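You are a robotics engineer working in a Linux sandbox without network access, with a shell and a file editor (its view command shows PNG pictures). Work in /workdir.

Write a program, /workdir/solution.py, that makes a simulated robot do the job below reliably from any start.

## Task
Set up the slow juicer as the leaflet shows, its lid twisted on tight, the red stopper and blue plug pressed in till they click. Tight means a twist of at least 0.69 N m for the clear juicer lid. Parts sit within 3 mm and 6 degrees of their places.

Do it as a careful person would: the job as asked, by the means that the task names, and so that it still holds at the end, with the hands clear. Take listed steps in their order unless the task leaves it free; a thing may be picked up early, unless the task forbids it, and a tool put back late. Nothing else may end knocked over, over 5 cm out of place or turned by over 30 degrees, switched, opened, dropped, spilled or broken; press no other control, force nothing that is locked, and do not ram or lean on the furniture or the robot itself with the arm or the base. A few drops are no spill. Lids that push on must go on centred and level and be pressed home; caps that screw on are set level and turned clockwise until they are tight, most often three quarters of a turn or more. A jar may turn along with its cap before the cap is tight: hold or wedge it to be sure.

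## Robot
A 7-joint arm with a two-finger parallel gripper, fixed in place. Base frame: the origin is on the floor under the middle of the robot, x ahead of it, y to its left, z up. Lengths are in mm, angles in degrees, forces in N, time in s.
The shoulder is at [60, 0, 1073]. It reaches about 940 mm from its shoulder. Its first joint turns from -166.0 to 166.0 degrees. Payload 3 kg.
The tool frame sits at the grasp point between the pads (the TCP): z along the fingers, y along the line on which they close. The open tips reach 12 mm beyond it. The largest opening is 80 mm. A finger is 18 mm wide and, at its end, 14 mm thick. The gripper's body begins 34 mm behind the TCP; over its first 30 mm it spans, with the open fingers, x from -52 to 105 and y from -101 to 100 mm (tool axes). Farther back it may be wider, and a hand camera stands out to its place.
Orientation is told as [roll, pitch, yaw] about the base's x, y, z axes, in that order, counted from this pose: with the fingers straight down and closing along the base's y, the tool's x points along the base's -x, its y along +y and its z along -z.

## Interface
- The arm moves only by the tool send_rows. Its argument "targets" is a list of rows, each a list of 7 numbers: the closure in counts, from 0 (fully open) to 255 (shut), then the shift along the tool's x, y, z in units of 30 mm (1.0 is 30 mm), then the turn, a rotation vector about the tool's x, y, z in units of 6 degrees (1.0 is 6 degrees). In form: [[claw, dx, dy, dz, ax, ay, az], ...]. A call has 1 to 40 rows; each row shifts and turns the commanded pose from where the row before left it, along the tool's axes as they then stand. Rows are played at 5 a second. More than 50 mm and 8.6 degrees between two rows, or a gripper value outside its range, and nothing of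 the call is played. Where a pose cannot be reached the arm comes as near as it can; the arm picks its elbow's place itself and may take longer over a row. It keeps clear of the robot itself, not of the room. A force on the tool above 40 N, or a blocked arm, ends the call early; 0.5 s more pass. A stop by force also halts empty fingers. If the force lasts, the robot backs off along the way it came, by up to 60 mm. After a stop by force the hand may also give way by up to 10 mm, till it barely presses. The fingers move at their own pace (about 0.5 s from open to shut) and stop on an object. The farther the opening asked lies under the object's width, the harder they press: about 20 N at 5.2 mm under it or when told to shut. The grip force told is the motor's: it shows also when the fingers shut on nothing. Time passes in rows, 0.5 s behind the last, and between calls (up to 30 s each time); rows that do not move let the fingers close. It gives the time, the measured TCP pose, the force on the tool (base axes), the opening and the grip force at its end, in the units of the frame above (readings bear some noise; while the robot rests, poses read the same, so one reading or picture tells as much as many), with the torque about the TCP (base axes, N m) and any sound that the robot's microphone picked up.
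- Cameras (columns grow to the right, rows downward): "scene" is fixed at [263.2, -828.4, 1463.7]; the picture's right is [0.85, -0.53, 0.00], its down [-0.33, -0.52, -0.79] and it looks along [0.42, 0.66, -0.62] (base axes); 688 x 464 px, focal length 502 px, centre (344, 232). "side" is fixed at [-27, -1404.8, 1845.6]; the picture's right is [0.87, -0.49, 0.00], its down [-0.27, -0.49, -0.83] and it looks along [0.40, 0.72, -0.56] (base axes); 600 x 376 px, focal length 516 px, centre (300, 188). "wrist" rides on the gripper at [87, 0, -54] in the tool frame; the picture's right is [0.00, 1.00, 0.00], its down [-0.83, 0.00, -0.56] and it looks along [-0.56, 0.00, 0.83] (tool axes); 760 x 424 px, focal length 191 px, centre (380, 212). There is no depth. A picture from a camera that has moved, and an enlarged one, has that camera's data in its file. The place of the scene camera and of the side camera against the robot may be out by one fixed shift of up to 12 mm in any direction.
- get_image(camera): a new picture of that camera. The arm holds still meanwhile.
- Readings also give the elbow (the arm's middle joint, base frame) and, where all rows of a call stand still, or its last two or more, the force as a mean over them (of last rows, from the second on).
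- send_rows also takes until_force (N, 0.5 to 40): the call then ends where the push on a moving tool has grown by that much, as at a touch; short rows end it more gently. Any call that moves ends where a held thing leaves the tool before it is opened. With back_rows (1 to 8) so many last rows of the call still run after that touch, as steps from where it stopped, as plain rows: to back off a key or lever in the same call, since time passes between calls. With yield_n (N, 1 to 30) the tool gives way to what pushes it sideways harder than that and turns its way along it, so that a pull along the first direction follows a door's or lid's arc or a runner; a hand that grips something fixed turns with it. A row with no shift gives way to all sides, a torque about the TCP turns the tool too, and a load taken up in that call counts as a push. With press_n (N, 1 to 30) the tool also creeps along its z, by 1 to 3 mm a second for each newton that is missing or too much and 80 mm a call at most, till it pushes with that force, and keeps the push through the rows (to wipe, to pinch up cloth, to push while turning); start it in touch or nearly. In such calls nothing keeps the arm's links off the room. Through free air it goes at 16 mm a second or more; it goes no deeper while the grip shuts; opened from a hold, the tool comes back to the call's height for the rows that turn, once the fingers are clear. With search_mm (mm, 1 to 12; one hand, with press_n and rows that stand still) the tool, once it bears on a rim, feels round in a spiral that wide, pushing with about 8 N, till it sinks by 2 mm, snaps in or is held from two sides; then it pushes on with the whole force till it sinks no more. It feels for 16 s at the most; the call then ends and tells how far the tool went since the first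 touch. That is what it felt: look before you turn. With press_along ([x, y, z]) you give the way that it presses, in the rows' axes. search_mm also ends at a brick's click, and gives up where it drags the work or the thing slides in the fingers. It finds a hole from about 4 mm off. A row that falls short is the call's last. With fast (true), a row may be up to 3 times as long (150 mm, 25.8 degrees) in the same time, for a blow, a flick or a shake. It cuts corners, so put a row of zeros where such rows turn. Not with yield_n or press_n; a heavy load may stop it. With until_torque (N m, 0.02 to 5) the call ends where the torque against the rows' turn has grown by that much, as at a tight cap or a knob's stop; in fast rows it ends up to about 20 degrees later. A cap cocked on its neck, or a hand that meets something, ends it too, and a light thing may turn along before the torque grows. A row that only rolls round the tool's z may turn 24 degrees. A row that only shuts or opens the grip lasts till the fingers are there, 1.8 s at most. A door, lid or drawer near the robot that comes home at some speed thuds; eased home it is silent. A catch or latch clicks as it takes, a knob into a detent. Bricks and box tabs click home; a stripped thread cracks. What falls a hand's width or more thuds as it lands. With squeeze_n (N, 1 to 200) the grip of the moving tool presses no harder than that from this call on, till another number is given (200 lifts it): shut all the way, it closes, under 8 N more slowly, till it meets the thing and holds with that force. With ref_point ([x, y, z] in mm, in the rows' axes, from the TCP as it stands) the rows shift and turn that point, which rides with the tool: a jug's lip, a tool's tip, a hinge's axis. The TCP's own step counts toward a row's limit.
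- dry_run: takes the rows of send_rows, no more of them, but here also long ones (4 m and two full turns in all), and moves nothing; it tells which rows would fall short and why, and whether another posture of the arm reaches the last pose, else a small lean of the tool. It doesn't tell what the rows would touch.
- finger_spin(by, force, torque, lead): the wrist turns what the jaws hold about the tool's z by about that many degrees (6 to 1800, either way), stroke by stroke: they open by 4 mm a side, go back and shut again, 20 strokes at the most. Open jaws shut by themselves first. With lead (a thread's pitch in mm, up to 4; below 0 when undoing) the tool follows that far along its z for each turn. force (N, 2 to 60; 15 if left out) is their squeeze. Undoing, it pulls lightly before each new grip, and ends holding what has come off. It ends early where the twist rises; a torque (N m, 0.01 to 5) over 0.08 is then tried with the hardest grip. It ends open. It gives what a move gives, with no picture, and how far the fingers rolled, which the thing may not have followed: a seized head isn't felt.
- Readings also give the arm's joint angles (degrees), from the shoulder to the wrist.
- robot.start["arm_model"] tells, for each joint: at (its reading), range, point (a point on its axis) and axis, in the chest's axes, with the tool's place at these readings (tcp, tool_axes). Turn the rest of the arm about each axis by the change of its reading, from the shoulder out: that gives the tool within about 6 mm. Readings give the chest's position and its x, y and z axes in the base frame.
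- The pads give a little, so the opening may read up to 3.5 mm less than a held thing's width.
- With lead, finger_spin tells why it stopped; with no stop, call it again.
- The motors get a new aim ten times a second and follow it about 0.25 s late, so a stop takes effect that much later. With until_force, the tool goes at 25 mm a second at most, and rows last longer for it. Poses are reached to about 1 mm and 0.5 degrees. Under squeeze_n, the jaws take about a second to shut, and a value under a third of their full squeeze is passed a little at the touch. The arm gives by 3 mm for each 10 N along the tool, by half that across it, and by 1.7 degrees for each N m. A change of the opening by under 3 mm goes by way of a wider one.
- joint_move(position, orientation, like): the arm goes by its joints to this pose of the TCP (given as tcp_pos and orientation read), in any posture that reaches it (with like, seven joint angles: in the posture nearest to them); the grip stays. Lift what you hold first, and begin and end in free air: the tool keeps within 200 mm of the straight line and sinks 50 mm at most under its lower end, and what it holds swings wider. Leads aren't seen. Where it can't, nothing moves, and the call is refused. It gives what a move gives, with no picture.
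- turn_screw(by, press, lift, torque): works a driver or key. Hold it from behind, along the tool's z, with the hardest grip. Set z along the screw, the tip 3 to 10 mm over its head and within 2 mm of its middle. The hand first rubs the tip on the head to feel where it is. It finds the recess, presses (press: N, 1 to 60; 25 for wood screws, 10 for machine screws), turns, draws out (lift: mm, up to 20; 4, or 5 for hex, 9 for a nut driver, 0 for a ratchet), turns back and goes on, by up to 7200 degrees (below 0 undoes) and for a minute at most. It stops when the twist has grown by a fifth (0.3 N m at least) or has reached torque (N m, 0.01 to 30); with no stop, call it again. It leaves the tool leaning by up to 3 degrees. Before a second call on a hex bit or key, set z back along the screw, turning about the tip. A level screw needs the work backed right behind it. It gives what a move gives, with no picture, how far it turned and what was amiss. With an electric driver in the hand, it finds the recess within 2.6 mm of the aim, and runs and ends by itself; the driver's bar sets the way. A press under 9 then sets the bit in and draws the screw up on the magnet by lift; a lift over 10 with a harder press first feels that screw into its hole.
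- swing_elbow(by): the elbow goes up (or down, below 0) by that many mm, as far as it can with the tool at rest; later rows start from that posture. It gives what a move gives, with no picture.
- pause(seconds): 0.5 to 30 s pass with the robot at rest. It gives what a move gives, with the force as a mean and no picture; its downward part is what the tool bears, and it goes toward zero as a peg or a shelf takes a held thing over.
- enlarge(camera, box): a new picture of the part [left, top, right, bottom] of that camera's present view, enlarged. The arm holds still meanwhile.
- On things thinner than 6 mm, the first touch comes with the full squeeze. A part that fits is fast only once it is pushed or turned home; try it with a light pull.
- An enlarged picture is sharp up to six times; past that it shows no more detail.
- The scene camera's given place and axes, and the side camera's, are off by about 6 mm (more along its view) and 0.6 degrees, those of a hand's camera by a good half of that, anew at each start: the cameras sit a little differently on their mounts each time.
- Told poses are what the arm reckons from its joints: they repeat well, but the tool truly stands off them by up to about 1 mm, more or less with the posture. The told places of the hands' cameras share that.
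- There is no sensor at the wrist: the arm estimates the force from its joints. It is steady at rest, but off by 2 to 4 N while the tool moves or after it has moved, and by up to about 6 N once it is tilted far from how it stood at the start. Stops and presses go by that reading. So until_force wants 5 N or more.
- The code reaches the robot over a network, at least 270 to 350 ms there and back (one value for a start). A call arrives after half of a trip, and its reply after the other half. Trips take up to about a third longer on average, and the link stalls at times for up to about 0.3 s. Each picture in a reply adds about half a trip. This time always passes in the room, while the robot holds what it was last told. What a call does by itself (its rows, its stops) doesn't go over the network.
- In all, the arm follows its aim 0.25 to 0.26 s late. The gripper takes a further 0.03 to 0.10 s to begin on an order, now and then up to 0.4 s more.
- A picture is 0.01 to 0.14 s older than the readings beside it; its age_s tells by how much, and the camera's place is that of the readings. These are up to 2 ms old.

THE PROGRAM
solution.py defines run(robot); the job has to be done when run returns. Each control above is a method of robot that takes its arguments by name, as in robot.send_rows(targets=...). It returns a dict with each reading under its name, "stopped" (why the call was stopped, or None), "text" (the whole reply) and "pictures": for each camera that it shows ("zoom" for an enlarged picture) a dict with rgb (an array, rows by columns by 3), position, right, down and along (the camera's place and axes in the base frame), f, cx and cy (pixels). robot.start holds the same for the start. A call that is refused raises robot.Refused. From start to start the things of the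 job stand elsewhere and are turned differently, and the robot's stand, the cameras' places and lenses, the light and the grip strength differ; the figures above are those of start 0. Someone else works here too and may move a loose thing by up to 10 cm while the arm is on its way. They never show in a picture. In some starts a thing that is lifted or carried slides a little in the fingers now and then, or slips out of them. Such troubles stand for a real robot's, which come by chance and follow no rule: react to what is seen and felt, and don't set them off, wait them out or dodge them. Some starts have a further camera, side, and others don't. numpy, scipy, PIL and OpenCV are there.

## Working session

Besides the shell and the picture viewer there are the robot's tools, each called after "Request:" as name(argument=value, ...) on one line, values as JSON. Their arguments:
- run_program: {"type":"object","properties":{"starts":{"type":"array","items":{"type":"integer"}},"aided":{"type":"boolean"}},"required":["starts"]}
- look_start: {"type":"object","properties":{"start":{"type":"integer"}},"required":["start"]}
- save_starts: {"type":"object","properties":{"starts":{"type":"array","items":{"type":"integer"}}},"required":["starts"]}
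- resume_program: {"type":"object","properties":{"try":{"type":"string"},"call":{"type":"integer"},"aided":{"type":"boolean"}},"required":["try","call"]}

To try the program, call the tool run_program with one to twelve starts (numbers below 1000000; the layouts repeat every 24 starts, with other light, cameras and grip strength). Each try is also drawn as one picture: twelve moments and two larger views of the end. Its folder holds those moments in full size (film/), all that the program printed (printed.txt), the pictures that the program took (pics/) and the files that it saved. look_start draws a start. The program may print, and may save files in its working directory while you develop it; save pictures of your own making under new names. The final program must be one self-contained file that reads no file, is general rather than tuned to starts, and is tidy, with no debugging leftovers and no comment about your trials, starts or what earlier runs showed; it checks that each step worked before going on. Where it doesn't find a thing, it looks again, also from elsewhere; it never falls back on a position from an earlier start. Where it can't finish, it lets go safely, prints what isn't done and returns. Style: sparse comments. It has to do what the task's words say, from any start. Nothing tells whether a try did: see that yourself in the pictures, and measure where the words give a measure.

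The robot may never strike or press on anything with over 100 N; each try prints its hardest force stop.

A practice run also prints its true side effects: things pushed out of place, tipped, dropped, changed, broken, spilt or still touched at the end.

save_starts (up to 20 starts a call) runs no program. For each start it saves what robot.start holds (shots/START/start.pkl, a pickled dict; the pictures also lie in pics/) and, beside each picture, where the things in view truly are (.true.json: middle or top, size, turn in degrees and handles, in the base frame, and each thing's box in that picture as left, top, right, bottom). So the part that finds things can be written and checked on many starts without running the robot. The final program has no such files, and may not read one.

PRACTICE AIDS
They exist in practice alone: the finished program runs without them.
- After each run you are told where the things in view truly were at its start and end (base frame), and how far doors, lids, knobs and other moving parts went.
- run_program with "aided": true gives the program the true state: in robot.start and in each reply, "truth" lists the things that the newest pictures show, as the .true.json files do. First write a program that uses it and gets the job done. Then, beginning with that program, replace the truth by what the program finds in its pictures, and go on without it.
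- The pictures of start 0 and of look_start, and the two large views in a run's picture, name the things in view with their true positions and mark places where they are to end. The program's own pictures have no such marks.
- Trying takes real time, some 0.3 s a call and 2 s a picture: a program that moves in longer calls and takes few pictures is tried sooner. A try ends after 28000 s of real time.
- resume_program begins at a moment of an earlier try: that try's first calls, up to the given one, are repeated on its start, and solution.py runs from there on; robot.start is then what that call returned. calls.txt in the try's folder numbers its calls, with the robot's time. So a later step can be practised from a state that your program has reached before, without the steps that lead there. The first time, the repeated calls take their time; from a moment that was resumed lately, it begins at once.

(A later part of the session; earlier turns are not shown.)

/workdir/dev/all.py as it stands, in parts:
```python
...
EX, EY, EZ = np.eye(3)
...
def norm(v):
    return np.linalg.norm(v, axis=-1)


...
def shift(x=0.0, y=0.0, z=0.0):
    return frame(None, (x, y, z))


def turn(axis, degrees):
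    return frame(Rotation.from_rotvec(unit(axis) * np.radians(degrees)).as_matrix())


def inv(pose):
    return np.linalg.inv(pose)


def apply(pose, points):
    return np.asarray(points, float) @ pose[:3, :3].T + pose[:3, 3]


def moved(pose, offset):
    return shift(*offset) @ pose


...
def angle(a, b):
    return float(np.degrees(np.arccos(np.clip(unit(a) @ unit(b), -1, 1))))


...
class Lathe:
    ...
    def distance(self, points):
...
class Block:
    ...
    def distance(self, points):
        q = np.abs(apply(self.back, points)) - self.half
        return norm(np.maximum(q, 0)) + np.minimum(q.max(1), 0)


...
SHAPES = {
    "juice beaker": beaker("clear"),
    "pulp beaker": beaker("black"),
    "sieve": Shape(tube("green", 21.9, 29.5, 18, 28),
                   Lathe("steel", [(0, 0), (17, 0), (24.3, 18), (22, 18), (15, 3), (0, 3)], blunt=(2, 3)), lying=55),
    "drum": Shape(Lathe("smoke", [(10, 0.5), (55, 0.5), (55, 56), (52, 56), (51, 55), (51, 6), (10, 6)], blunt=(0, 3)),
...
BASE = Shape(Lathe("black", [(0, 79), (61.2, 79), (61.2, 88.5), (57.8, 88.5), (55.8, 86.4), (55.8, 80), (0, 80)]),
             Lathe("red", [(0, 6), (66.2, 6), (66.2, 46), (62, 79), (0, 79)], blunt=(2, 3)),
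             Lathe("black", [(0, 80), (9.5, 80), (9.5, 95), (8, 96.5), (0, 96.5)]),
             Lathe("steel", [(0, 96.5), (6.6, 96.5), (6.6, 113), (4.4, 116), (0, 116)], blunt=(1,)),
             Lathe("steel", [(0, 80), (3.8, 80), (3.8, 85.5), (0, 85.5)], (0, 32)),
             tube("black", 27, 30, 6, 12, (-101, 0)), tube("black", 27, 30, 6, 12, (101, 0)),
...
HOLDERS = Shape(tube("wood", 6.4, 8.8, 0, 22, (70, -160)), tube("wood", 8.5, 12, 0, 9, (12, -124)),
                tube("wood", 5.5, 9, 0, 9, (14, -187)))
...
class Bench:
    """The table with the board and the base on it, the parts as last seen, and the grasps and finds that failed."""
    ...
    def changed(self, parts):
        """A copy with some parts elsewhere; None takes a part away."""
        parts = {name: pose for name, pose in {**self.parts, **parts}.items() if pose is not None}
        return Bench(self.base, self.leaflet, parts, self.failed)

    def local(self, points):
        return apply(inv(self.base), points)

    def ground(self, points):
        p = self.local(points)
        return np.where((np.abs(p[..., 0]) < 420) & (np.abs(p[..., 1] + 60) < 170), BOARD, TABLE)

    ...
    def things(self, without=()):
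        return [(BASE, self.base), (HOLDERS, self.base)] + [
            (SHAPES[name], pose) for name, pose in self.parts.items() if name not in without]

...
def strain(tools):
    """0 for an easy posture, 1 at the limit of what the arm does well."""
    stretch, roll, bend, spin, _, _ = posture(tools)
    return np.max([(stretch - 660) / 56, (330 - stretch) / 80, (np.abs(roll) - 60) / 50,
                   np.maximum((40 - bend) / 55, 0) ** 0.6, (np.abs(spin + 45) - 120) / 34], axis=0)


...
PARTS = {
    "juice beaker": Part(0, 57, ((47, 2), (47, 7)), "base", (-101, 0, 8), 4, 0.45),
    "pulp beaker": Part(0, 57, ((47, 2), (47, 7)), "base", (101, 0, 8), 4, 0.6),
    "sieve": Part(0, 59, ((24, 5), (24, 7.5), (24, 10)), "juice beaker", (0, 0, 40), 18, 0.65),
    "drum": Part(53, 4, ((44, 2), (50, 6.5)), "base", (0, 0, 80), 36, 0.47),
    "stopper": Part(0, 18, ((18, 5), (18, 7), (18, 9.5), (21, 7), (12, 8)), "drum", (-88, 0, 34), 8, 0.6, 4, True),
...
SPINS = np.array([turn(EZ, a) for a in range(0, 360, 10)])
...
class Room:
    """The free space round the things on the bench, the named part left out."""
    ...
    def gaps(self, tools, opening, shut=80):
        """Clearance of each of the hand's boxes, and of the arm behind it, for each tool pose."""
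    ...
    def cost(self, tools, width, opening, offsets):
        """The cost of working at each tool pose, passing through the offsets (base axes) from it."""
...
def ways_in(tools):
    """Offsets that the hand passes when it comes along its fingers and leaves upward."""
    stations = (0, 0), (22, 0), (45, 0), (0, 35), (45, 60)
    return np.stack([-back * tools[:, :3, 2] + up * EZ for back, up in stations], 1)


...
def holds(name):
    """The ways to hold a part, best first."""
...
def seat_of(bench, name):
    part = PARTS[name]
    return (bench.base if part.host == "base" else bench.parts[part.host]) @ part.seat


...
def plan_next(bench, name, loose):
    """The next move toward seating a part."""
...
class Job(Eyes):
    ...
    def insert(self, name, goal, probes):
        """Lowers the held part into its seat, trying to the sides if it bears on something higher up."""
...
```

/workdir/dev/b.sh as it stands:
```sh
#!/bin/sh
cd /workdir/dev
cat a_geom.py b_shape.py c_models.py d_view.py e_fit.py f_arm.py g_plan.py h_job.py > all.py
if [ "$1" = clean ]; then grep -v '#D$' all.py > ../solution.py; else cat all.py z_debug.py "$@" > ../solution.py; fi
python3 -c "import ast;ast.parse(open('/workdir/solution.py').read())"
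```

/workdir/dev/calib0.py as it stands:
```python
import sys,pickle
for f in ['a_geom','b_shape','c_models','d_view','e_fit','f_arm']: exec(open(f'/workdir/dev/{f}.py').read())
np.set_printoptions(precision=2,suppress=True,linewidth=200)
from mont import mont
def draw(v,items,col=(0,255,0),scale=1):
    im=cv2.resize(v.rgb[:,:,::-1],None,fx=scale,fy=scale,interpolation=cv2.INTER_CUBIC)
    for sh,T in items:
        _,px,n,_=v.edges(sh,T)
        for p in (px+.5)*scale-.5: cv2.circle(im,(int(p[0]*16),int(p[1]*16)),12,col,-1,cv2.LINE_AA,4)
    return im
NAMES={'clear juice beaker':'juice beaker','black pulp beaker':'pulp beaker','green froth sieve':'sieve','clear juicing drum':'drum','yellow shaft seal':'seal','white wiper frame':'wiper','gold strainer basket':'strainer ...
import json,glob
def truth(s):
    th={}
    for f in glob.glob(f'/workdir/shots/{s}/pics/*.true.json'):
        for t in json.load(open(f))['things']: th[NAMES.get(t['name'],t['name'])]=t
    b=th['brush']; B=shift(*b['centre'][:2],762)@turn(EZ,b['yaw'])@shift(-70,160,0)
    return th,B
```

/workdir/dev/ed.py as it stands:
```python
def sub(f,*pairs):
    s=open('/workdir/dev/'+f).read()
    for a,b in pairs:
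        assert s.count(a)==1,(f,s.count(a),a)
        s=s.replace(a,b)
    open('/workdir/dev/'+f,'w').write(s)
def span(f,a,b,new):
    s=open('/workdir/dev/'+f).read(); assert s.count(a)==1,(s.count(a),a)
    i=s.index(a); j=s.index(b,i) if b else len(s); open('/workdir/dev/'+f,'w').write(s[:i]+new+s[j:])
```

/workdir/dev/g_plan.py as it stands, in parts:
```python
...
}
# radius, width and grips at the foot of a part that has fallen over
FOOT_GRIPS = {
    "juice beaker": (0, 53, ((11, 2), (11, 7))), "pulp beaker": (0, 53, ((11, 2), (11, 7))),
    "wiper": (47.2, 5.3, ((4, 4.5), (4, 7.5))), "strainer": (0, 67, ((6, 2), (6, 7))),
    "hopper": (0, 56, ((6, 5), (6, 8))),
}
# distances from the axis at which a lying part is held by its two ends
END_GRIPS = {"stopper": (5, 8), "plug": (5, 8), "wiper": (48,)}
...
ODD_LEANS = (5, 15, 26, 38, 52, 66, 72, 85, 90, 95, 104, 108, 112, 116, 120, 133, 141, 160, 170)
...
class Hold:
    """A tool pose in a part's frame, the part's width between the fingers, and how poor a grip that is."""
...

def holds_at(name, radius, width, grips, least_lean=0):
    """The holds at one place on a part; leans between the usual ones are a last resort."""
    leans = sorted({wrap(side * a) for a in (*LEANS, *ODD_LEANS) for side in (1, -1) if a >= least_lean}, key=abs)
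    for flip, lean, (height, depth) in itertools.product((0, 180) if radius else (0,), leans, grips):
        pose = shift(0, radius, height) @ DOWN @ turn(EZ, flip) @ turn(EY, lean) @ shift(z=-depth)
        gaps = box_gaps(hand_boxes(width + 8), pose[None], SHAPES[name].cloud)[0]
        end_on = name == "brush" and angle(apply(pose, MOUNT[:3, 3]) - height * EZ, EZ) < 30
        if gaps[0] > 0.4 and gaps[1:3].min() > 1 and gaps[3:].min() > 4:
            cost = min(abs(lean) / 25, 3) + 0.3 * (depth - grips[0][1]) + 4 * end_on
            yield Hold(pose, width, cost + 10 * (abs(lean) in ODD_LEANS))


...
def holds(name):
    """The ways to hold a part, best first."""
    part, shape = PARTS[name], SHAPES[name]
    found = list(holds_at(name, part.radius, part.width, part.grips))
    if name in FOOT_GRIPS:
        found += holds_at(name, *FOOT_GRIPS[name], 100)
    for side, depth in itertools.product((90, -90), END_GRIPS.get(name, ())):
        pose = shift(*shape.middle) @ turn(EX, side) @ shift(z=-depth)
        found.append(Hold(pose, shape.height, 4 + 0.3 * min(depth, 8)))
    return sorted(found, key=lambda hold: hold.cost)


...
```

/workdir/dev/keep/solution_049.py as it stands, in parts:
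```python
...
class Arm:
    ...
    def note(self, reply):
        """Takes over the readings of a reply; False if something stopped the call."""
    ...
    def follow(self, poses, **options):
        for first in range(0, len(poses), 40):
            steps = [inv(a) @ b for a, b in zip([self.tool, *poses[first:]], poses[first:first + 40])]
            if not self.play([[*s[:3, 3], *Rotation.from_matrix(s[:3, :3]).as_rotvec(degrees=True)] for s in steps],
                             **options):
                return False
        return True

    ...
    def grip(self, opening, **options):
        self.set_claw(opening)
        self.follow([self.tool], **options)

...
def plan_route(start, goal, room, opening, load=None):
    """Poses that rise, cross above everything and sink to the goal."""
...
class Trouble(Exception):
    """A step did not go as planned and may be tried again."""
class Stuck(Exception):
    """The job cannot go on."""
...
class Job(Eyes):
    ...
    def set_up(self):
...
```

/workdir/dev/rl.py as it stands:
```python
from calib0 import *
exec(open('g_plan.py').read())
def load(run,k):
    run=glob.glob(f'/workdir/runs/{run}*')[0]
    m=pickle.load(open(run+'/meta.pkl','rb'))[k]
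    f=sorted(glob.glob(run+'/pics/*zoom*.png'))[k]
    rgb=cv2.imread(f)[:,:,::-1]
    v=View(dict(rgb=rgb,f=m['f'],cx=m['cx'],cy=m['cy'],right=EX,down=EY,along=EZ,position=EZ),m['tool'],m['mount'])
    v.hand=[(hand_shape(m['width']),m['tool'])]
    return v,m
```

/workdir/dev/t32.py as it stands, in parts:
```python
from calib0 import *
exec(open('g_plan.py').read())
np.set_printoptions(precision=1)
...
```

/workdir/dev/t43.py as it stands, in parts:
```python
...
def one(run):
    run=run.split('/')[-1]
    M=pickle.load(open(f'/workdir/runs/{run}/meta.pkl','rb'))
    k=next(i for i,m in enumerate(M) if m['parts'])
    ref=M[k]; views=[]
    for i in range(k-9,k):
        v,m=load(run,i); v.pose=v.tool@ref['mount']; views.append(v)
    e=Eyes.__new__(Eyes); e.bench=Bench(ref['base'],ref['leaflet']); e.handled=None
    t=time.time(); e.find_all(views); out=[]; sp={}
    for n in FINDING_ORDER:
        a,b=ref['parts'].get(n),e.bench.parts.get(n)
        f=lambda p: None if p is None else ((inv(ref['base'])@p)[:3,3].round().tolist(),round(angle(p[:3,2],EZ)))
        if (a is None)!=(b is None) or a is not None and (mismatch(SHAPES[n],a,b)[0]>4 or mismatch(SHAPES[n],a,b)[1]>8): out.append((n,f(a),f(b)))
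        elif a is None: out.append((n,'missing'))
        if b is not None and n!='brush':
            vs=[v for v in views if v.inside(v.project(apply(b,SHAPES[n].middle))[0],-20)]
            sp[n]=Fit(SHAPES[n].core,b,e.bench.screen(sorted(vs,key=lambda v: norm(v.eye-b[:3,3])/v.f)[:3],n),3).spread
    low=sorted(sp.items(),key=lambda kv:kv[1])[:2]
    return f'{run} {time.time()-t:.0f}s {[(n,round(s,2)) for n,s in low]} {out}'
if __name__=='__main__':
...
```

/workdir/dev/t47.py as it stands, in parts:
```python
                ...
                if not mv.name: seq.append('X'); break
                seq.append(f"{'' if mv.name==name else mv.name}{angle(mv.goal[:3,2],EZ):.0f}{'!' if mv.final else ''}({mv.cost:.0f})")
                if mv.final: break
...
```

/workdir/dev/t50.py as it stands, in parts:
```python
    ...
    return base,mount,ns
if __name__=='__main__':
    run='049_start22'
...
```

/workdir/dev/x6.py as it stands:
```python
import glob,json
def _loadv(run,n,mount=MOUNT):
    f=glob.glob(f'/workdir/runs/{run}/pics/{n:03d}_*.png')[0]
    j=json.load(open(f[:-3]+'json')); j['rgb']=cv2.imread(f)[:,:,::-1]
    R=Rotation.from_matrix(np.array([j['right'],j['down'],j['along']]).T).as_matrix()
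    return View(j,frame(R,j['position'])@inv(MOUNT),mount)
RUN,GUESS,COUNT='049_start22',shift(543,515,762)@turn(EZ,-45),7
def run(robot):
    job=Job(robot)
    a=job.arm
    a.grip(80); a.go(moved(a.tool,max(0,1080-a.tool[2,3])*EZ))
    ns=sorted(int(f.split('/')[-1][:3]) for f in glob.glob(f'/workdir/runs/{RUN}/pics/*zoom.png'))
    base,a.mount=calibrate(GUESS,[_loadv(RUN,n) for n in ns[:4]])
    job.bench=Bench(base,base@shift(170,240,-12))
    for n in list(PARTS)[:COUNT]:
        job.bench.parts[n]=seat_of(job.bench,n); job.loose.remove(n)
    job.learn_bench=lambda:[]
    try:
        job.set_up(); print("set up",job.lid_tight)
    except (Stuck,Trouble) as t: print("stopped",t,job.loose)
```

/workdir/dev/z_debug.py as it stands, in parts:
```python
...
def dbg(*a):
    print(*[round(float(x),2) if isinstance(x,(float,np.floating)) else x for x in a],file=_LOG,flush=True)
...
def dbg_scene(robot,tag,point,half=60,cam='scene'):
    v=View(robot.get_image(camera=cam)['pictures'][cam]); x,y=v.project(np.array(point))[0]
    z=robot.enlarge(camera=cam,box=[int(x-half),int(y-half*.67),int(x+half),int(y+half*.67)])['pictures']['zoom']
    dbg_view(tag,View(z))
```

```bash
cd /workdir/dev; cat > t51.py <<'E'
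from rl import *
import sys,time
def samples(name,count,seed=0):
    rng=np.random.default_rng(seed); shape=SHAPES[name]; out=[]
    runs=sorted(glob.glob('/workdir/runs/048_*'))
    Ms=[[m for m in pickle.load(open(r+'/meta.pkl','rb')) if m['held']==name][0] for r in runs]
    while len(out)<count:
        m=Ms[rng.integers(len(Ms))]
        b=Bench(m['base'],m['leaflet'],m['parts']); start=m['parts'][name][:3,3]
        if PARTS[name].host!='base' and PARTS[name].host not in b.parts: continue
        seat=seat_of(b,name)[:3,3]
        spot=start+rng.uniform(0.1,1)*(seat-start)+rng.normal(size=3)*45
        yaw=rng.uniform(0,360); others=b.things([name])
        def at(spot):
            pose=turn(EZ,yaw)@turn(EY,shape.lying if not upright else 0)@shift(*-shape.middle)
            pose=moved(pose,np.r_[spot[:2],800]); c=apply(pose,shape.hull); loc=b.local(c)
            g=b.ground(c)+6*((abs(loc[:,0])<137)&(abs(loc[:,1])<67))
            return moved(pose,(g-c[:,2]).max()*EZ)
        def free(pose):
            c=apply(pose,shape.cloud[::2])
            if b.local(pose[:3,3])[1]<-260: return False
            return all(o.distance(apply(inv(p),c)).min()>0 and o.distance(apply(inv(p),apply(pose,[shape.middle])))[0]>0 and (o is BASE or o is HOLDERS or norm((p[:3,3]-apply(pose,shape.middle))[:2])>o.core.radius) for o,p in others if norm(p[:3,3]-pose[:3,3])<350)
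        upright=name in('drum','seal') or name in ('lid','hopper','sieve') and rng.random()<.5
        if not free(at(spot)): continue
        if not upright and rng.random()<.6:
            d=turn(EZ,yaw+rng.choice([-90,90]))[:3,0]
            for i in range(30):
                if not free(at(spot+3*d)): break
                spot=spot+3*d
        b.parts[name]=at(spot); out.append((b,m['loose']))
    return out
def pickable(b,name):
    room=Room(b,name)
    for hold in holds(name):
        picks=b.parts[name]@SPINS@hold.pose
        if room.cost(picks,hold.width,hold.width+8,ways_in(picks)).min()<np.inf: return True
    return False
def sequence(b,name,loose):
    b=b.changed({}); seq=[]
    for i in range(6):
        mv=plan_next(b,name,loose)
        if not mv.name: seq.append('X'); break
        seq.append(f"{'' if mv.name==name else mv.name}{angle(mv.goal[:3,2],EZ):.0f}{'!' if mv.final else ''}({mv.cost:.0f})")
        if mv.final: break
        b.parts[mv.name]=mv.goal
    return '>'.join(seq)
if __name__=='__main__':
    names=sys.argv[1].replace('_',' ').split(',') if sys.argv[1]!='all' else list(PARTS)
    for name in names:
        t=time.time(); S=samples(name,int(sys.argv[2])); ok=[pickable(b,name) for b,_ in S]
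        only=[o or pickable(b.changed({n:None for n in l if n!=name}),name) for o,(b,l) in zip(ok,S)]
        print(name,sum(ok),sum(only),len(ok),f'{time.time()-t:.0f}s',[np.round(b.local(apply(b.parts[name],SHAPES[name].middle))[:2]).astype(int).tolist() for o,(b,_) in zip(only,S) if not o],flush=True)
E
(OMP_NUM_THREADS=1 timeout 280 python3 t51.py juice_beaker,pulp_beaker,sieve,drum,stopper,plug,seal 24 > /tmp/a.txt 2>&1 &) ; OMP_NUM_THREADS=1 timeout 280 python3 t51.py wiper,strainer,auger,lid,hopper,pusher,brush 24; cat /tmp/a.txt
```

```text
wiper 24 24 24 9s []
strainer 24 24 24 8s []
auger 20 22 24 16s [[112, -92], [170, -30]]
lid 15 15 24 7s [[83, 193], [199, 27], [378, 143], [235, 53], [167, 170], [132, -76], [218, 92], [303, 56], [243, 4]]
hopper 24 24 24 3s []
pusher 22 23 24 13s [[156, -32]]
brush 13 13 24 119s [[86, -101], [62, -92], [78, -104], [91, -76], [90, -159], [85, -80], [86, -148], [67, -175], [55, -104], [78, -85], [70, -138]]
juice beaker 21 22 24 15s [[-73, -63], [-50, 93]]
pulp beaker 21 24 24 9s []
sieve 21 24 24 16s []
drum 24 24 24 1s []
stopper 12 17 24 123s [[54, 96], [37, 75], [93, -53], [34, 68], [-54, 59], [86, -41], [-61, -47]]
```

```bash
cd /workdir/dev; cat /tmp/a.txt | tail -2; cat > /tmp/t.py <<'E'
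from t51 import *
for name in ('lid','brush'):
    print(name,[(round(np.degrees(np.arctan2(h.pose[0,2],-h.pose[2,2]))),round(h.pose[2,3])) for h in holds(name)])
S=samples('lid',24)
for b,l in S:
    if b.parts['lid'][2,2]<.5:
        b=b.changed({n:None for n in l if n!='lid'}); room=Room(b,'lid')
        for h in holds('lid'):
            p=b.parts['lid']@SPINS@h.pose; k=p[:,2,2].argmin()
            g=room.gaps(p[k:k+1],56,48)[0]
            if p[k,2,2]<-.3: print(round(np.degrees(np.arctan2(h.pose[0,2],-h.pose[2,2]))),round(angle(p[k,:3,2],-EZ)),g.round(0),round(float(strain(p[k])),2))
        break
E
PYTHONPATH=. python3 /tmp/t.py
```

```text
drum 24 24 24 1s []
stopper 12 17 24 123s [[54, 96], [37, 75], [93, -53], [34, 68], [-54, 59], [86, -41], [-61, -47]]Traceback (most recent call last):
  File "/tmp/t.py", line 1, in <module>
    from t51 import *
  File "/workdir/dev/t51.py", line 1, in <module>
    from rl import *
  File "/workdir/dev/rl.py", line 1, in <module>
    from calib0 import *
  File "/workdir/dev/calib0.py", line 2, in <module>
    for f in ['a_geom','b_shape','c_models','d_view','e_fit','f_arm']: exec(open(f'/workdir/dev/{f}.py').read())
                                                                       ~~~~^^^^^^^^^^^^^^^^^^^^^^^^^^^^^^^^^^^^^
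  File "<string>", line 6, in <module>
ModuleNotFoundError: No module named 'cv2'
```

```bash
cd /workdir/dev; echo "PP=$PYTHONPATH"; cp /tmp/t.py t52.py; python3 t52.py
```

```text
lid [(0, 84), (-10, 84), (10, 84), (-20, 84), (20, 84), (-32, 84), (32, 84), (0, 89), (-45, 83), (45, 83), (-10, 89), (10, 89), (-20, 89), (20, 89), (-60, 83), (60, 83), (-32, 88), (32, 88), (-45, 87), (45, 87), (-60, 86), (60, 86), (-5, 84), (5, 84), (-15, 84), (15, 84), (-26, 84), (26, 84), (-38, 84), (38, 84), (-5, 89), (5, 89), (-52, 83), (52, 83), (-15, 89), (15, 89), (-26, 88), (26, 88), (66, 83), (-66, 83), (-38, 88), (38, 88), (-52, 86), (52, 86), (66, 85), (-66, 85), (72, 84), (-72, 84)]
brush [(60, 67), (80, 66), (100, 66), (-100, 66), (125, 65), (60, 69), (45, 72), (80, 67), (100, 65), (-100, 65), (125, 63), (-125, 63), (60, 70), (45, 69), (80, 68), (100, 64), (-100, 64), (125, 61), (-125, 61), (45, 68), (60, 67), (60, 66), (80, 63), (100, 59), (-100, 59), (125, 55), (-125, 55), (80, 61), (100, 57), (-100, 57), (125, 51), (-125, 51), (-60, 67), (-80, 66), (-60, 69), (-45, 72), (-80, 67), (-60, 70), (-45, 69), (-80, 68), (-45, 68), (-60, 67), (-60, 66), (-80, 63), (-80, 61), (52, 67), (66, 67), (72, 67), (85, 66), (90, 66), (-90, 66), (95, 66), (-95, 66), (104, 66), (-104, 66), (108, 65), (-108, 65), (112, 65), (-112, 65), (116, 65), (-116, 65), (120, 65), (-120, 65), (133, 65), (52, 70), (66, 68), (72, 68), (52, 72), (85, 67), (90, 66), (-90, 66), (95, 65), (-95, 65), (104, 65), (-104, 65), (108, 64), (-108, 64), (112, 64), (-112, 64), (116, 63), (-116, 63), (120, 63), (-120, 63), (133, 62), (66, 70), (52, 68), (72, 69), (85, 67), (-85, 67), (90, 66), (-90, 66), (95, 65), (-95, 65), (104, 64), (-104, 64), (108, 63), (-108, 63), (112, 63), (-112, 63), (116, 62), (-116, 62), (120,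 62), (-120, 62), (133, 60), (141, 59), (66, 66), (52, 67), (72, 64), (85, 62), (-85, 62), (90, 61), (-90, 61), (95, 60), (-95, 60), (104, 58), (-104, 58), (108, 58), (-108, 58), (112, 57), (-112, 57), (116, 56), (-116, 56), (120, 55), (-120, 55), (-133, 53), (133, 53), (141, 52), (66, 64), (-52, 67), (72, 63), (85, 60), (-85, 60), (90, 59), (-90, 59), (95, 58), (-95, 58), (104, 56), (-104, 56), (108, 55), (-108, 55), (112, 54), (-112, 54), (116, 53), (-116, 53), (120, 52), (-120, 52), (-133, 50), (133, 50), (-141, 49), (141, 49), (-66, 67), (-72, 67), (-85, 66), (-52, 70), (-66, 68), (-72, 68), (-52, 72), (-85, 67), (-66, 70), (-52, 68), (-72, 69), (-66, 66), (-52, 67), (-72, 64), (-66, 64), (-72, 63)]
-60 62 [-17. -16. -17. -39. -29. -52. -25.  24.  26. -45.] 1.88
60 62 [-17. -16. -17. -39. -29.  26.  26.   0.  26. -45.] 1.88
-60 62 [-15. -15. -15. -38. -28. -49. -22.  26.  26. -42.] 1.86
60 62 [-15. -15. -15. -38. -28.  26.  26.   2.  26. -42.] 1.86
-52 70 [-17. -17. -19. -41. -26. -63. -37.  22.  17. -47.] 1.98
52 70 [-17. -17. -19. -41. -26.  26.  26.  -8.  17. -47.] 1.98
66 56 [-17. -16. -16. -39. -28.  26.  26.   7.  26. -36.] 1.82
-66 56 [-17. -16. -16. -39. -28. -42. -15.  26.  26. -36.] 1.82
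-52 70 [-16. -16. -17. -39. -21. -61. -35.  23.  17. -43.] 1.97
52 70 [-16. -16. -17. -39. -21.  26.  26.  -7.  17. -43.] 1.97
66 56 [-15. -14. -14. -37. -26.  26.  26.   9.  26. -34.] 1.8
-66 56 [-15. -14. -14. -37. -26. -40. -12.  26.  26. -34.] 1.8
72 50 [-15. -13. -12. -37. -25.  26.  26.  12.  26. -22.] 1.75
-72 50 [-15. -13. -12. -37. -25. -29.  -1.  26.  26. -22.] 1.75
```

```bash
cd /workdir/dev; cat > /tmp/e.py <<'E'
import sys; sys.path.insert(0,'/workdir/dev')
from ed import *
span('g_plan.py','# radius, width and grips at the foot','# distances from the axis at which','''# radius, width and further grips for a part that has fallen over
SPARE_GRIPS = {
    "juice beaker": (0, 54, ((11, 2), (11, 7), (29, 7))), "pulp beaker": (0, 54, ((11, 2), (11, 7), (29, 7))),
    "wiper": (47.2, 5.3, ((4, 4.5), (4, 7.5))), "strainer": (0, 67, ((6, 2), (6, 7))),
    "auger": (0, 50, ((30, 2), (30, 9), (10, 9))), "lid": (0, 48, ((90, 2), (90, 7))),
    "hopper": (0, 56, ((6, 5), (6, 8))), "pusher": (0, 40, ((26, 2), (26, 9), (9, 9))),
    "brush": (0, 10, ((76, 9), (36, 9), (8, 9))),
}
''')
sub('g_plan.py',('''    if name in FOOT_GRIPS:
        found += holds_at(name, *FOOT_GRIPS[name], 100)
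''','''    if name in SPARE_GRIPS:
        found += holds_at(name, *SPARE_GRIPS[name], spare=True)
'''),('''def holds_at(name, radius, width, grips, least_lean=0):''','''def holds_at(name, radius, width, grips, spare=False):'''),
('''for side in (1, -1) if a >= least_lean}, key=abs)''','''for side in (1, -1) if a >= 45 * spare}, key=abs)'''),
('''            yield Hold(pose, width, cost + 10 * (abs(lean) in ODD_LEANS))''','''            yield Hold(pose, width, cost + 10 * (abs(lean) in ODD_LEANS) + 5 * (spare and abs(lean) < 125))'''))
E
python3 /tmp/e.py; (OMP_NUM_THREADS=1 timeout 200 python3 t51.py auger,lid,pusher,juice_beaker 24 > /tmp/a.txt 2>&1 &) ; OMP_NUM_THREADS=1 timeout 200 python3 t51.py brush 24; cat /tmp/a.txt
```

```text
brush 19 19 24 95s [[86, -101], [78, -104], [91, -76], [85, -80], [55, -104]]
auger 23 24 24 12s []
lid 15 15 24 9s [[83, 193], [199, 27], [378, 143], [235, 53], [167, 170], [132, -76], [218, 92], [303, 56], [243, 4]]
pusher 24 24 24 7s []
juice beaker 21 22 24 12s [[-73, -63], [-50, 93]]
seal 15 18 24 54s [[-12, 86], [46, -76], [21, -82], [-38, -75], [8, -88], [29, 84]]
```

```bash
cd /workdir/dev; sed -i "s/    if b.parts\['lid'\]\[2,2\]<.5:/    if b.parts['lid'][2,2]<.5 and 230<b.local(apply(b.parts['lid'],SHAPES['lid'].middle))[0]<310:/; s/^        break/        print()/; s/for name in ('lid','brush')/for name in ()/; s/if p\[k,2,2\]<-.3/if p[k,2,2]<-.62/" t52.py; python3 t52.py | head -70
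```

```text
72 50 [18. 26. 26. 17.  0. 26. 25.  0.  0. 50.] 0.55
-72 50 [ 18.  26.  26.  17.   0. -29.  -1.  24.   0.  50.] 1.03
72 50 [10. 22. 26. 14.  0. 26. 18.  0.  0. 47.] 0.57
-72 50 [ 10.  22.  26.  14.   0. -36.  -8.  17.   0.  47.] 1.06
72 50 [13. 25. 26. 10.  0. 26. 18.  0.  0. 50.] 0.58
-72 50 [ 13.  25.  26.  10.   0. -33.  -5.  17.   0.  50.] 1.08

72 50 [ 18.  26.  26.  26.  26.  26.  26.  26.  26. 101.] 1.55
-72 50 [ 18.  26.  26.  26.  26. -17.  11.  26.  26. 101.] 1.55
72 50 [10. 22. 26. 26. 26. 26. 26. 22. 26. 96.] 1.61
-72 50 [ 10.  22.  26.  26.  26. -24.   4.  26.  26.  96.] 1.61
72 50 [13. 25. 26. 26. 26. 26. 26. 25. 26. 99.] 1.67
-72 50 [ 13.  25.  26.  26.  26. -21.   7.  26.  26.  99.] 1.67

72 50 [ 18.  26.  26.   0.   0.  26.  26.  16.  24. -26.] 1.95
-72 50 [ 18.  26.  26.   0.   0. -29.  -1.  26.  24. -26.] 1.95
72 50 [ 10.  22.  26.   0.   0.  26.  26.   9.  23. -30.] 1.99
-72 50 [ 10.  22.  26.   0.   0. -36.  -8.  26.  23. -30.] 1.99
72 50 [ 13.  25.  22.   0.   0.  26.  26.  10.  25. -29.] 2.0
-72 50 [ 13.  25.  22.   0.   0. -33.  -5.  26.  25. -29.] 2.0
```

```bash
cd /workdir/dev; sed -i 's/"lid": (0, 48, ((90, 2), (90, 7))),/"lid": (57.5, 3.8, ((5, 4.5), (5, 7.5))),/' g_plan.py; cat > t52.py <<'E'
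from t51 import *
name=sys.argv[1].replace('_',' ')
for b,l in samples(name,int(sys.argv[2])):
    if b.parts[name][2,2]<.7:
        t=time.time(); print(np.round(b.local(apply(b.parts[name],SHAPES[name].middle))[:2]),sequence(b,name,l),f'{time.time()-t:.0f}s',flush=True)
E
(OMP_NUM_THREADS=1 timeout 150 python3 t52.py pusher 14 > /tmp/b.txt 2>&1 &) ; OMP_NUM_THREADS=1 timeout 150 python3 t52.py lid 20; echo; cat /tmp/b.txt
```

```text
[ 83. 193.] X 15s
[199.  27.] 122(29)>0!(12) 20s
[198.  35.] 0!(12) 1s
[378. 143.] 122(22)>0!(12) 18s
[194. 145.] 0!(27) 14s
[225.  43.] 0!(12) 1s
[235.  53.] X 14s
[167. 170.] X 18s
[132. -76.] 122(24)>0!(12) 21s
[218.  92.] 122(22)>0!(12) 25s

[229. -46.] 0!(4) 1s
[119. -99.] 0!(13) 10s
[ 269. -175.] 0!(6) 1s
[ 172. -152.] 0(17)>0!(1) 11s
[189. -44.] 82(21)>0!(5) 28s
[265.   0.] 0!(8) 3s
[ 193. -147.] 0!(4) 1s
[339.  25.] 0!(6) 1s
[ 168. -116.] 0!(5) 0s
[ 441. -160.] 0(12)>0!(1) 3s
[  90. -134.] 82(31)>0!(9) 45s
[ 313. -152.] 0!(4) 1s
[279. -60.] 0!(10) 3s
[170. -66.] 0!(9) 3s
```

```bash
cd /workdir/runs; grep -h "TROUBLE.*not in the fingers" */log.txt | sed 's/ t .*//' | sort | uniq -c; ls -d */ | wc -l; grep -l "TROUBLE.*not in the fingers" */log.txt | tr '\n' ' '; grep -h "left the tool" */log.txt | sed -E 's/.*(stopped in row [0-9]+( of [0-9]+)?).*/\1/' | sort | uniq -c | sort -k5 -n | head -40
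```

```text
      1 TROUBLE the auger is not in the fingers
      2 TROUBLE the brush is not in the fingers
      7 TROUBLE the drum is not in the fingers
      1 TROUBLE the hopper is not in the fingers
      3 TROUBLE the juice beaker is not in the fingers
      3 TROUBLE the lid is not in the fingers
      4 TROUBLE the plug is not in the fingers
      1 TROUBLE the pulp beaker is not in the fingers
     13 TROUBLE the pusher is not in the fingers
      5 TROUBLE the seal is not in the fingers
      1 TROUBLE the sieve is not in the fingers
      2 TROUBLE the stopper is not in the fingers
      4 TROUBLE the strainer is not in the fingers
      3 TROUBLE the wiper is not in the fingers
169
015_start0/log.txt 020_start5/log.txt 022_start8/log.txt 022_start9/log.txt 023_start12/log.txt 023_start14/log.txt 023_start15/log.txt 023_start8/log.txt 033_start24/log.txt 033_start26/log.txt 033_start27/log.txt 033_start28/log.txt 033_start30/log.txt 033_start33/log.txt 038_start33/log.txt 038_start37/log.txt 038_start38/log.txt 038_start39/log.txt 038_start43/log.txt 039_start52/log.txt 039_start59/log.txt 040_start65/log.txt 041_start107/log.txt 041_start73/log.txt 041_start77/log.txt 041_start79/log.txt 042_start86/log.txt 042_start89/log.txt 042_start90/log.txt 042_start97/log.txt 043_start97/log.txt 048_start110/log.txt 048_start115/log.txt 051_start22/log.txt       9 stopped in row 1
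      4 stopped in row 3
      1 stopped in row 4
      1 stopped in row 5
      1 stopped in row 6
      3 stopped in row 7
      5 stopped in row 8
      2 stopped in row 10
      8 stopped in row 11
      5 stopped in row 12
      2 stopped in row 13
      1 stopped in row 14
      3 stopped in row 15
      1 stopped in row 16
      1 stopped in row 18
      1 stopped in row 19
      1 stopped in row 20
      1 stopped in row 22
      1 stopped in row 31
```

```bash
cd /workdir/dev; cat > x7.py <<'E'
SHARE=0.5
class Dropper(Job):
    def travel(self, goal):
        if self.held in self.todo and self.handled == self.held:
            arm=self.arm; self.todo.remove(self.held)
            route=plan_route(arm.tool, goal, Room(self.bench, self.held), arm.width, (SHAPES[self.held], self.in_hand))
            k=int(self.rng.integers(0,max(1,min(len(route)-1,30))))
            poses=route[:k+3]; steps=[inv(a)@b for a,b in zip([arm.tool,*poses],poses)]
            wide=255*(1-min(arm.width+14,80)/80)
            rows=[[255. if i<k else wide,*map(float,s[:3,3]/30),*map(float,Rotation.from_matrix(s[:3,:3]).as_rotvec(degrees=True)/6)] for i,s in enumerate(steps)]
            arm.note(self.robot.send_rows(targets=rows)); arm.claw=wide; arm.follow([arm.tool]); arm.grip(0)
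            dbg("DROP",self.held,k,len(route),self.bench.local((arm.tool@self.in_hand)[:3,3]),"w",arm.width,"t",_N[0])
            raise Trouble("dropped")
        return super().travel(goal)
    def work_on(self,name):
        try:
            self.count[name]=self.count.get(name,0)+1
            if self.count[name]>7 or self.blocked.get(name,0)>1: raise Stuck("gave up")
            return super().work_on(name)
        except Trouble as t:
            if "cannot get" in str(t): self.blocked[name]=self.blocked.get(name,0)+1
            raise
        except Stuck as s:
            dbg("FAILED",name,s); print("FAILED",name,s)
            dbg_scene(self.robot,"fail",apply(self.bench.base,(0,-40,40)),130)
            if name=="drum": raise
            for n in {"juice beaker":["sieve"],"lid":["hopper","pusher"],"hopper":["pusher"]}.get(name,[]): self.loose.remove(n)
            return True
def run(robot):
    job=Dropper(robot); job.rng=np.random.default_rng(int(abs(sum(robot.start['pictures']['scene']['position']))*10))
    job.todo=[n for n in PARTS if job.rng.random()<SHARE]; job.count={}; job.blocked={}
    print("drops",job.todo)
    try:
        job.set_up(); print("end",job.lid_tight)
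    except (Stuck,Trouble) as t: print("stopped",t,job.loose)
E
./b.sh x7.py
```

```text
(no output)
```

Request:
run_program(starts=[3,7,12,16,20])

```text
start 3: the program ran to its end; ended at 1357 s after 521 calls; force stops 0; side effects: none; picture: runs/052_start3/film.png
truly, at the start (base frame, mm): clear juice beaker middle [418.0, 491.0, 791.0], turned -45.0 degrees; black pulp beaker middle [677.0, 146.0, 791.0], turned 120.0 degrees; green froth sieve middle [703.0, 283.0, 776.0], turned -170.0 degrees; clear juicing drum middle [469.0, 751.0, 790.0], turned 31.0 degrees; yellow shaft seal middle [361.0, 428.0, 763.0], turned 97.0 degrees; white wiper frame middle [215.0, 747.0, 790.0], turned 176.0 degrees; gold strainer basket middle [317.0, 524.0, 800.0], turned -126.0 degrees; brown auger middle [603.0, 313.0, 805.0], turned -45.0 degrees; red hopper middle [915.0, 229.0, 783.0], turned 124.0 degrees; black pusher middle [500.0, 308.0, 801.0], turned 33.0 degrees; orange cleaning brush middle [550.0, 352.0, 818.0], turned -45.0 degrees; clear juicer lid middle [796.0, 375.0, 810.0], turned -45.0 degrees; red spout stopper middle [595.0, 397.0, 774.0], turned -40.0 degrees; blue pulp plug middle [421.0, 390.0, 774.0], turned -161.0 degrees
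truly, at the end (base frame, mm): clear juice beaker middle [543.0, 587.0, 799.0], turned 152.0 degrees; black pulp beaker middle [685.0, 443.0, 799.0], turned 58.0 degrees; green froth sieve middle [542.0, 587.0, 824.0], turned 140.0 degrees; clear juicing drum middle [613.0, 515.0, 870.0], turned -44.0 degrees; yellow shaft seal middle [614.0, 515.0, 854.0], turned 66.0 degrees; white wiper frame middle [615.0, 514.0, 880.0], turned 144.0 degrees; gold strainer basket middle [615.0, 514.0, 886.0], turned 36.0 degrees; brown auger middle [614.0, 515.0, 903.0], turned 23.0 degrees; red hopper middle [615.0, 514.0, 991.0], turned 106.0 degrees; black pusher middle [615.0, 514.0, 989.0], turned 119.0 degrees; orange cleaning brush middle [623.0, 428.0, 826.0], turned 147.0 degrees; clear juicer lid middle [614.0, 514.0, 936.0], turned -135.0 degrees; red spout stopper middle [551.0, 576.0, 888.0], turned 20.0 degrees; blue pulp plug middle [675.0, 454.0, 888.0], turned -72.0 degrees; juicer motor base middle [614.0, 515.0, 820.0], turned -45.0 degrees; beige prep board middle [571.0, 472.0, 767.0], turned -45.0 degrees
drops ['juice beaker', 'pulp beaker', 'drum', 'seal', 'strainer', 'lid', 'pusher', 'brush']
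end True

start 7: the program ran to its end; ended at 535 s after 186 calls; force stops 0; side effects: none; picture: runs/052_start7/film.png
truly, at the start (base frame, mm): clear juice beaker middle [619.0, 479.0, 786.0], turned -33.0 degrees; black pulp beaker middle [901.0, -72.0, 779.0], turned -4.0 degrees; green froth sieve middle [571.0, 22.0, 776.0], turned 45.0 degrees; clear juicing drum middle [388.0, 583.0, 790.0], turned -149.0 degrees; yellow shaft seal middle [430.0, 181.0, 768.0], turned -103.0 degrees; white wiper frame middle [186.0, 486.0, 792.0], turned 95.0 degrees; gold strainer basket middle [310.0, 350.0, 800.0], turned 159.0 degrees; brown auger middle [721.0, -57.0, 805.0], turned 22.0 degrees; red hopper middle [813.0, -8.0, 783.0], turned 138.0 degrees; black pusher middle [928.0, 82.0, 801.0], turned 49.0 degrees; orange cleaning brush middle [550.0, 140.0, 818.0], turned -45.0 degrees; clear juicer lid middle [796.0, 163.0, 810.0], turned -45.0 degrees; red spout stopper middle [706.0, 124.0, 774.0], turned 162.0 degrees; blue pulp plug middle [681.0, 388.0, 774.0], turned -17.0 degrees; juicer motor base middle [614.0, 303.0, 820.0], turned -45.0 degrees; beige prep board middle [571.0, 260.0, 767.0], turned -45.0 degrees
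truly, at the end (base frame, mm): clear juice beaker middle [532.0, 365.0, 807.0], turned 1.0 degrees; black pulp beaker middle [686.0, 231.0, 799.0], turned 66.0 degrees; green froth sieve middle [510.0, 363.0, 819.0], turned 179.0 degrees; clear juicing drum middle [446.0, 382.0, 821.0], turned -91.0 degrees; yellow shaft seal middle [430.0, 181.0, 768.0], turned -103.0 degrees; white wiper frame middle [186.0, 486.0, 792.0], turned 95.0 degrees; gold strainer basket middle [310.0, 350.0, 800.0], turned 159.0 degrees; brown auger middle [721.0, -57.0, 805.0], turned 22.0 degrees; red hopper middle [813.0, -8.0, 783.0], turned 138.0 degrees; black pusher middle [928.0, 82.0, 801.0], turned 49.0 degrees; orange cleaning brush middle [550.0, 140.0, 818.0], turned -45.0 degrees; clear juicer lid middle [796.0, 163.0, 810.0], turned -45.0 degrees; red spout stopper middle [706.0, 124.0, 774.0], turned 162.0 degrees; blue pulp plug middle [681.0, 388.0, 774.0], turned -17.0 degrees; juicer motor base middle [614.0, 303.0, 820.0], turned -45.0 degrees; beige prep board middle [571.0, 260.0, 767.0], turned -45.0 degrees
drops ['juice beaker', 'pulp beaker', 'sieve', 'drum', 'stopper', 'plug', 'seal', 'wiper', 'lid', 'hopper', 'pusher', 'brush']
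FAILED drum the drum was not found
stopped the drum was not found ['drum', 'stopper', 'plug', 'seal', 'wiper', 'strainer', 'auger', 'lid', 'hopper', 'pusher', 'brush']

start 12: the program ran to its end; ended at 443 s after 159 calls; force stops 0; side effects: none; picture: runs/052_start12/film.png
truly, at the start (base frame, mm): clear juice beaker middle [337.0, 460.0, 791.0], turned -32.0 degrees; black pulp beaker middle [648.0, 213.0, 791.0], turned -33.0 degrees; green froth sieve middle [582.0, 159.0, 776.0], turned 58.0 degrees; clear juicing drum middle [438.0, 792.0, 788.0], turned 174.0 degrees; yellow shaft seal middle [366.0, 356.0, 764.0], turned -174.0 degrees; white wiper frame middle [222.0, 703.0, 794.0], turned -60.0 degrees; gold strainer basket middle [305.0, 572.0, 800.0], turned -128.0 degrees; brown auger middle [496.0, 260.0, 805.0], turned -152.0 degrees; red hopper middle [911.0, 161.0, 771.0], turned -168.0 degrees; black pusher middle [758.0, -13.0, 789.0], turned -65.0 degrees; orange cleaning brush middle [515.0, 317.0, 818.0], turned -45.0 degrees; clear juicer lid middle [761.0, 339.0, 810.0], turned -45.0 degrees; red spout stopper middle [754.0, 222.0, 774.0], turned -25.0 degrees; blue pulp plug middle [486.0, 416.0, 774.0], turned 112.0 degrees
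truly, at the end (base frame, mm): clear juice beaker middle [507.0, 552.0, 799.0], turned -1.0 degrees; black pulp beaker middle [650.0, 408.0, 799.0], turned -108.0 degrees; green froth sieve middle [508.0, 552.0, 824.0], turned -103.0 degrees; clear juicing drum middle [283.0, 547.0, 866.0], turned 49.0 degrees; yellow shaft seal middle [366.0, 356.0, 764.0], turned -174.0 degrees; white wiper frame middle [222.0, 703.0, 794.0], turned -60.0 degrees; gold strainer basket middle [305.0, 572.0, 800.0], turned -128.0 degrees; brown auger middle [496.0, 260.0, 805.0], turned -152.0 degrees; red hopper middle [911.0, 161.0, 771.0], turned -168.0 degrees; black pusher middle [758.0, -13.0, 789.0], turned -65.0 degrees; orange cleaning brush middle [515.0, 317.0, 818.0], turned -45.0 degrees; clear juicer lid middle [761.0, 339.0, 810.0], turned -45.0 degrees; red spout stopper middle [754.0, 222.0, 774.0], turned -25.0 degrees; blue pulp plug middle [486.0, 416.0, 774.0], turned 112.0 degrees; juicer motor base middle [578.0, 479.0, 820.0], turned -45.0 degrees; beige prep board middle [536.0, 437.0, 767.0], turned -45.0 degrees
drops ['pulp beaker', 'drum', 'stopper', 'lid', 'brush']
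FAILED drum the drum was not found
stopped the drum was not found ['drum', 'stopper', 'plug', 'seal', 'wiper', 'strainer', 'auger', 'lid', 'hopper', 'pusher', 'brush']

start 16: the program ran to its end; ended at 1137 s after 446 calls; force stops 0; side effects: none; picture: runs/052_start16/film.png
truly, at the start (base frame, mm): clear juice beaker middle [471.0, 625.0, 786.0], turned -150.0 degrees; black pulp beaker middle [532.0, 200.0, 791.0], turned -45.0 degrees; green froth sieve middle [441.0, 250.0, 776.0], turned 120.0 degrees; clear juicing drum middle [287.0, 818.0, 787.0], turned 138.0 degrees; yellow shaft seal middle [71.0, 543.0, 768.0], turned 95.0 degrees; white wiper frame middle [141.0, 738.0, 794.0], turned -123.0 degrees; gold strainer basket middle [171.0, 499.0, 800.0], turned -132.0 degrees; brown auger middle [286.0, 435.0, 805.0], turned -80.0 degrees; red hopper middle [645.0, 238.0, 783.0], turned -33.0 degrees; black pusher middle [593.0, 114.0, 801.0], turned 6.0 degrees; orange cleaning brush middle [338.0, 352.0, 818.0], turned -45.0 degrees; clear juicer lid middle [584.0, 375.0, 810.0], turned -45.0 degrees; red spout stopper middle [256.0, 321.0, 762.0], turned -162.0 degrees; blue pulp plug middle [304.0, 660.0, 774.0], turned -81.0 degrees; juicer motor base middle [402.0, 515.0, 820.0], turned -45.0 degrees; beige prep board middle [359.0, 472.0, 767.0], turned -45.0 degrees
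truly, at the end (base frame, mm): clear juice beaker middle [330.0, 587.0, 799.0], turned -62.0 degrees; black pulp beaker middle [473.0, 443.0, 799.0], turned -61.0 degrees; green froth sieve middle [330.0, 588.0, 824.0], turned -150.0 degrees; clear juicing drum middle [400.0, 516.0, 870.0], turned -47.0 degrees; yellow shaft seal middle [401.0, 515.0, 854.0], turned -74.0 degrees; white wiper frame middle [400.0, 515.0, 880.0], turned -48.0 degrees; gold strainer basket middle [401.0, 515.0, 886.0], turned 10.0 degrees; brown auger middle [402.0, 515.0, 903.0], turned 16.0 degrees; red hopper middle [645.0, 238.0, 783.0], turned -33.0 degrees; black pusher middle [593.0, 114.0, 801.0], turned 6.0 degrees; orange cleaning brush middle [411.0, 429.0, 826.0], turned -85.0 degrees; clear juicer lid middle [689.0, 394.0, 802.0], turned 136.0 degrees; red spout stopper middle [341.0, 580.0, 888.0], turned -113.0 degrees; blue pulp plug middle [459.0, 452.0, 888.0], turned 55.0 degrees; juicer motor base middle [402.0, 515.0, 820.0], turned -45.0 degrees; beige prep board middle [359.0, 472.0, 767.0], turned -45.0 degrees
drops ['juice beaker', 'plug', 'strainer', 'auger', 'lid', 'hopper']
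FAILED lid gave up
end False

start 20: the program ran to its end; ended at 1066 s after 484 calls; force stops 0; side effects: juicer plug on the floor; picture: runs/052_start20/film.png
truly, at the start (base frame, mm): clear juice beaker middle [290.0, 349.0, 786.0], turned -55.0 degrees; black pulp beaker middle [731.0, 87.0, 787.0], turned -53.0 degrees; green froth sieve middle [561.0, 214.0, 776.0], turned -45.0 degrees; clear juicing drum middle [323.0, 792.0, 790.0], turned -157.0 degrees; yellow shaft seal middle [537.0, 144.0, 768.0], turned -31.0 degrees; white wiper frame middle [155.0, 556.0, 794.0], turned -132.0 degrees; gold strainer basket middle [260.0, 477.0, 800.0], turned 173.0 degrees; brown auger middle [520.0, 288.0, 805.0], turned 144.0 degrees; red hopper middle [862.0, 204.0, 777.0], turned -33.0 degrees; black pusher middle [643.0, 162.0, 801.0], turned 27.0 degrees; orange cleaning brush middle [444.0, 317.0, 818.0], turned -45.0 degrees; clear juicer lid middle [698.0, 291.0, 810.0], turned 116.0 degrees; red spout stopper middle [419.0, 286.0, 774.0], turned -99.0 degrees; blue pulp plug middle [460.0, 228.0, 774.0], turned -180.0 degrees
truly, at the end (base frame, mm): clear juice beaker middle [436.0, 551.0, 799.0], turned 8.0 degrees; black pulp beaker middle [581.0, 408.0, 799.0], turned 117.0 degrees; green froth sieve middle [436.0, 552.0, 824.0], turned 85.0 degrees; clear juicing drum middle [507.0, 480.0, 870.0], turned -47.0 degrees; yellow shaft seal middle [508.0, 479.0, 854.0], turned 97.0 degrees; white wiper frame middle [509.0, 480.0, 880.0], turned 132.0 degrees; gold strainer basket middle [508.0, 479.0, 886.0], turned -9.0 degrees; brown auger middle [508.0, 479.0, 903.0], turned 82.0 degrees; red hopper middle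 [508.0, 480.0, 991.0], turned 52.0 degrees; black pusher middle [509.0, 480.0, 989.0], turned 107.0 degrees; orange cleaning brush middle [448.0, 317.0, 819.0], turned -45.0 degrees; clear juicer lid middle [508.0, 480.0, 936.0], turned -126.0 degrees; red spout stopper middle [448.0, 544.0, 888.0], turned 179.0 degrees; blue pulp plug middle [-7.0, -524.0, 12.0], turned 53.0 degrees; juicer motor base middle [508.0, 479.0, 820.0], turned -45.0 degrees; beige prep board middle [465.0, 437.0, 767.0], turned -45.0 degrees
drops ['juice beaker', 'drum', 'plug', 'wiper', 'auger', 'hopper', 'brush']
FAILED plug the plug was not found
FAILED brush gave up
end True
```

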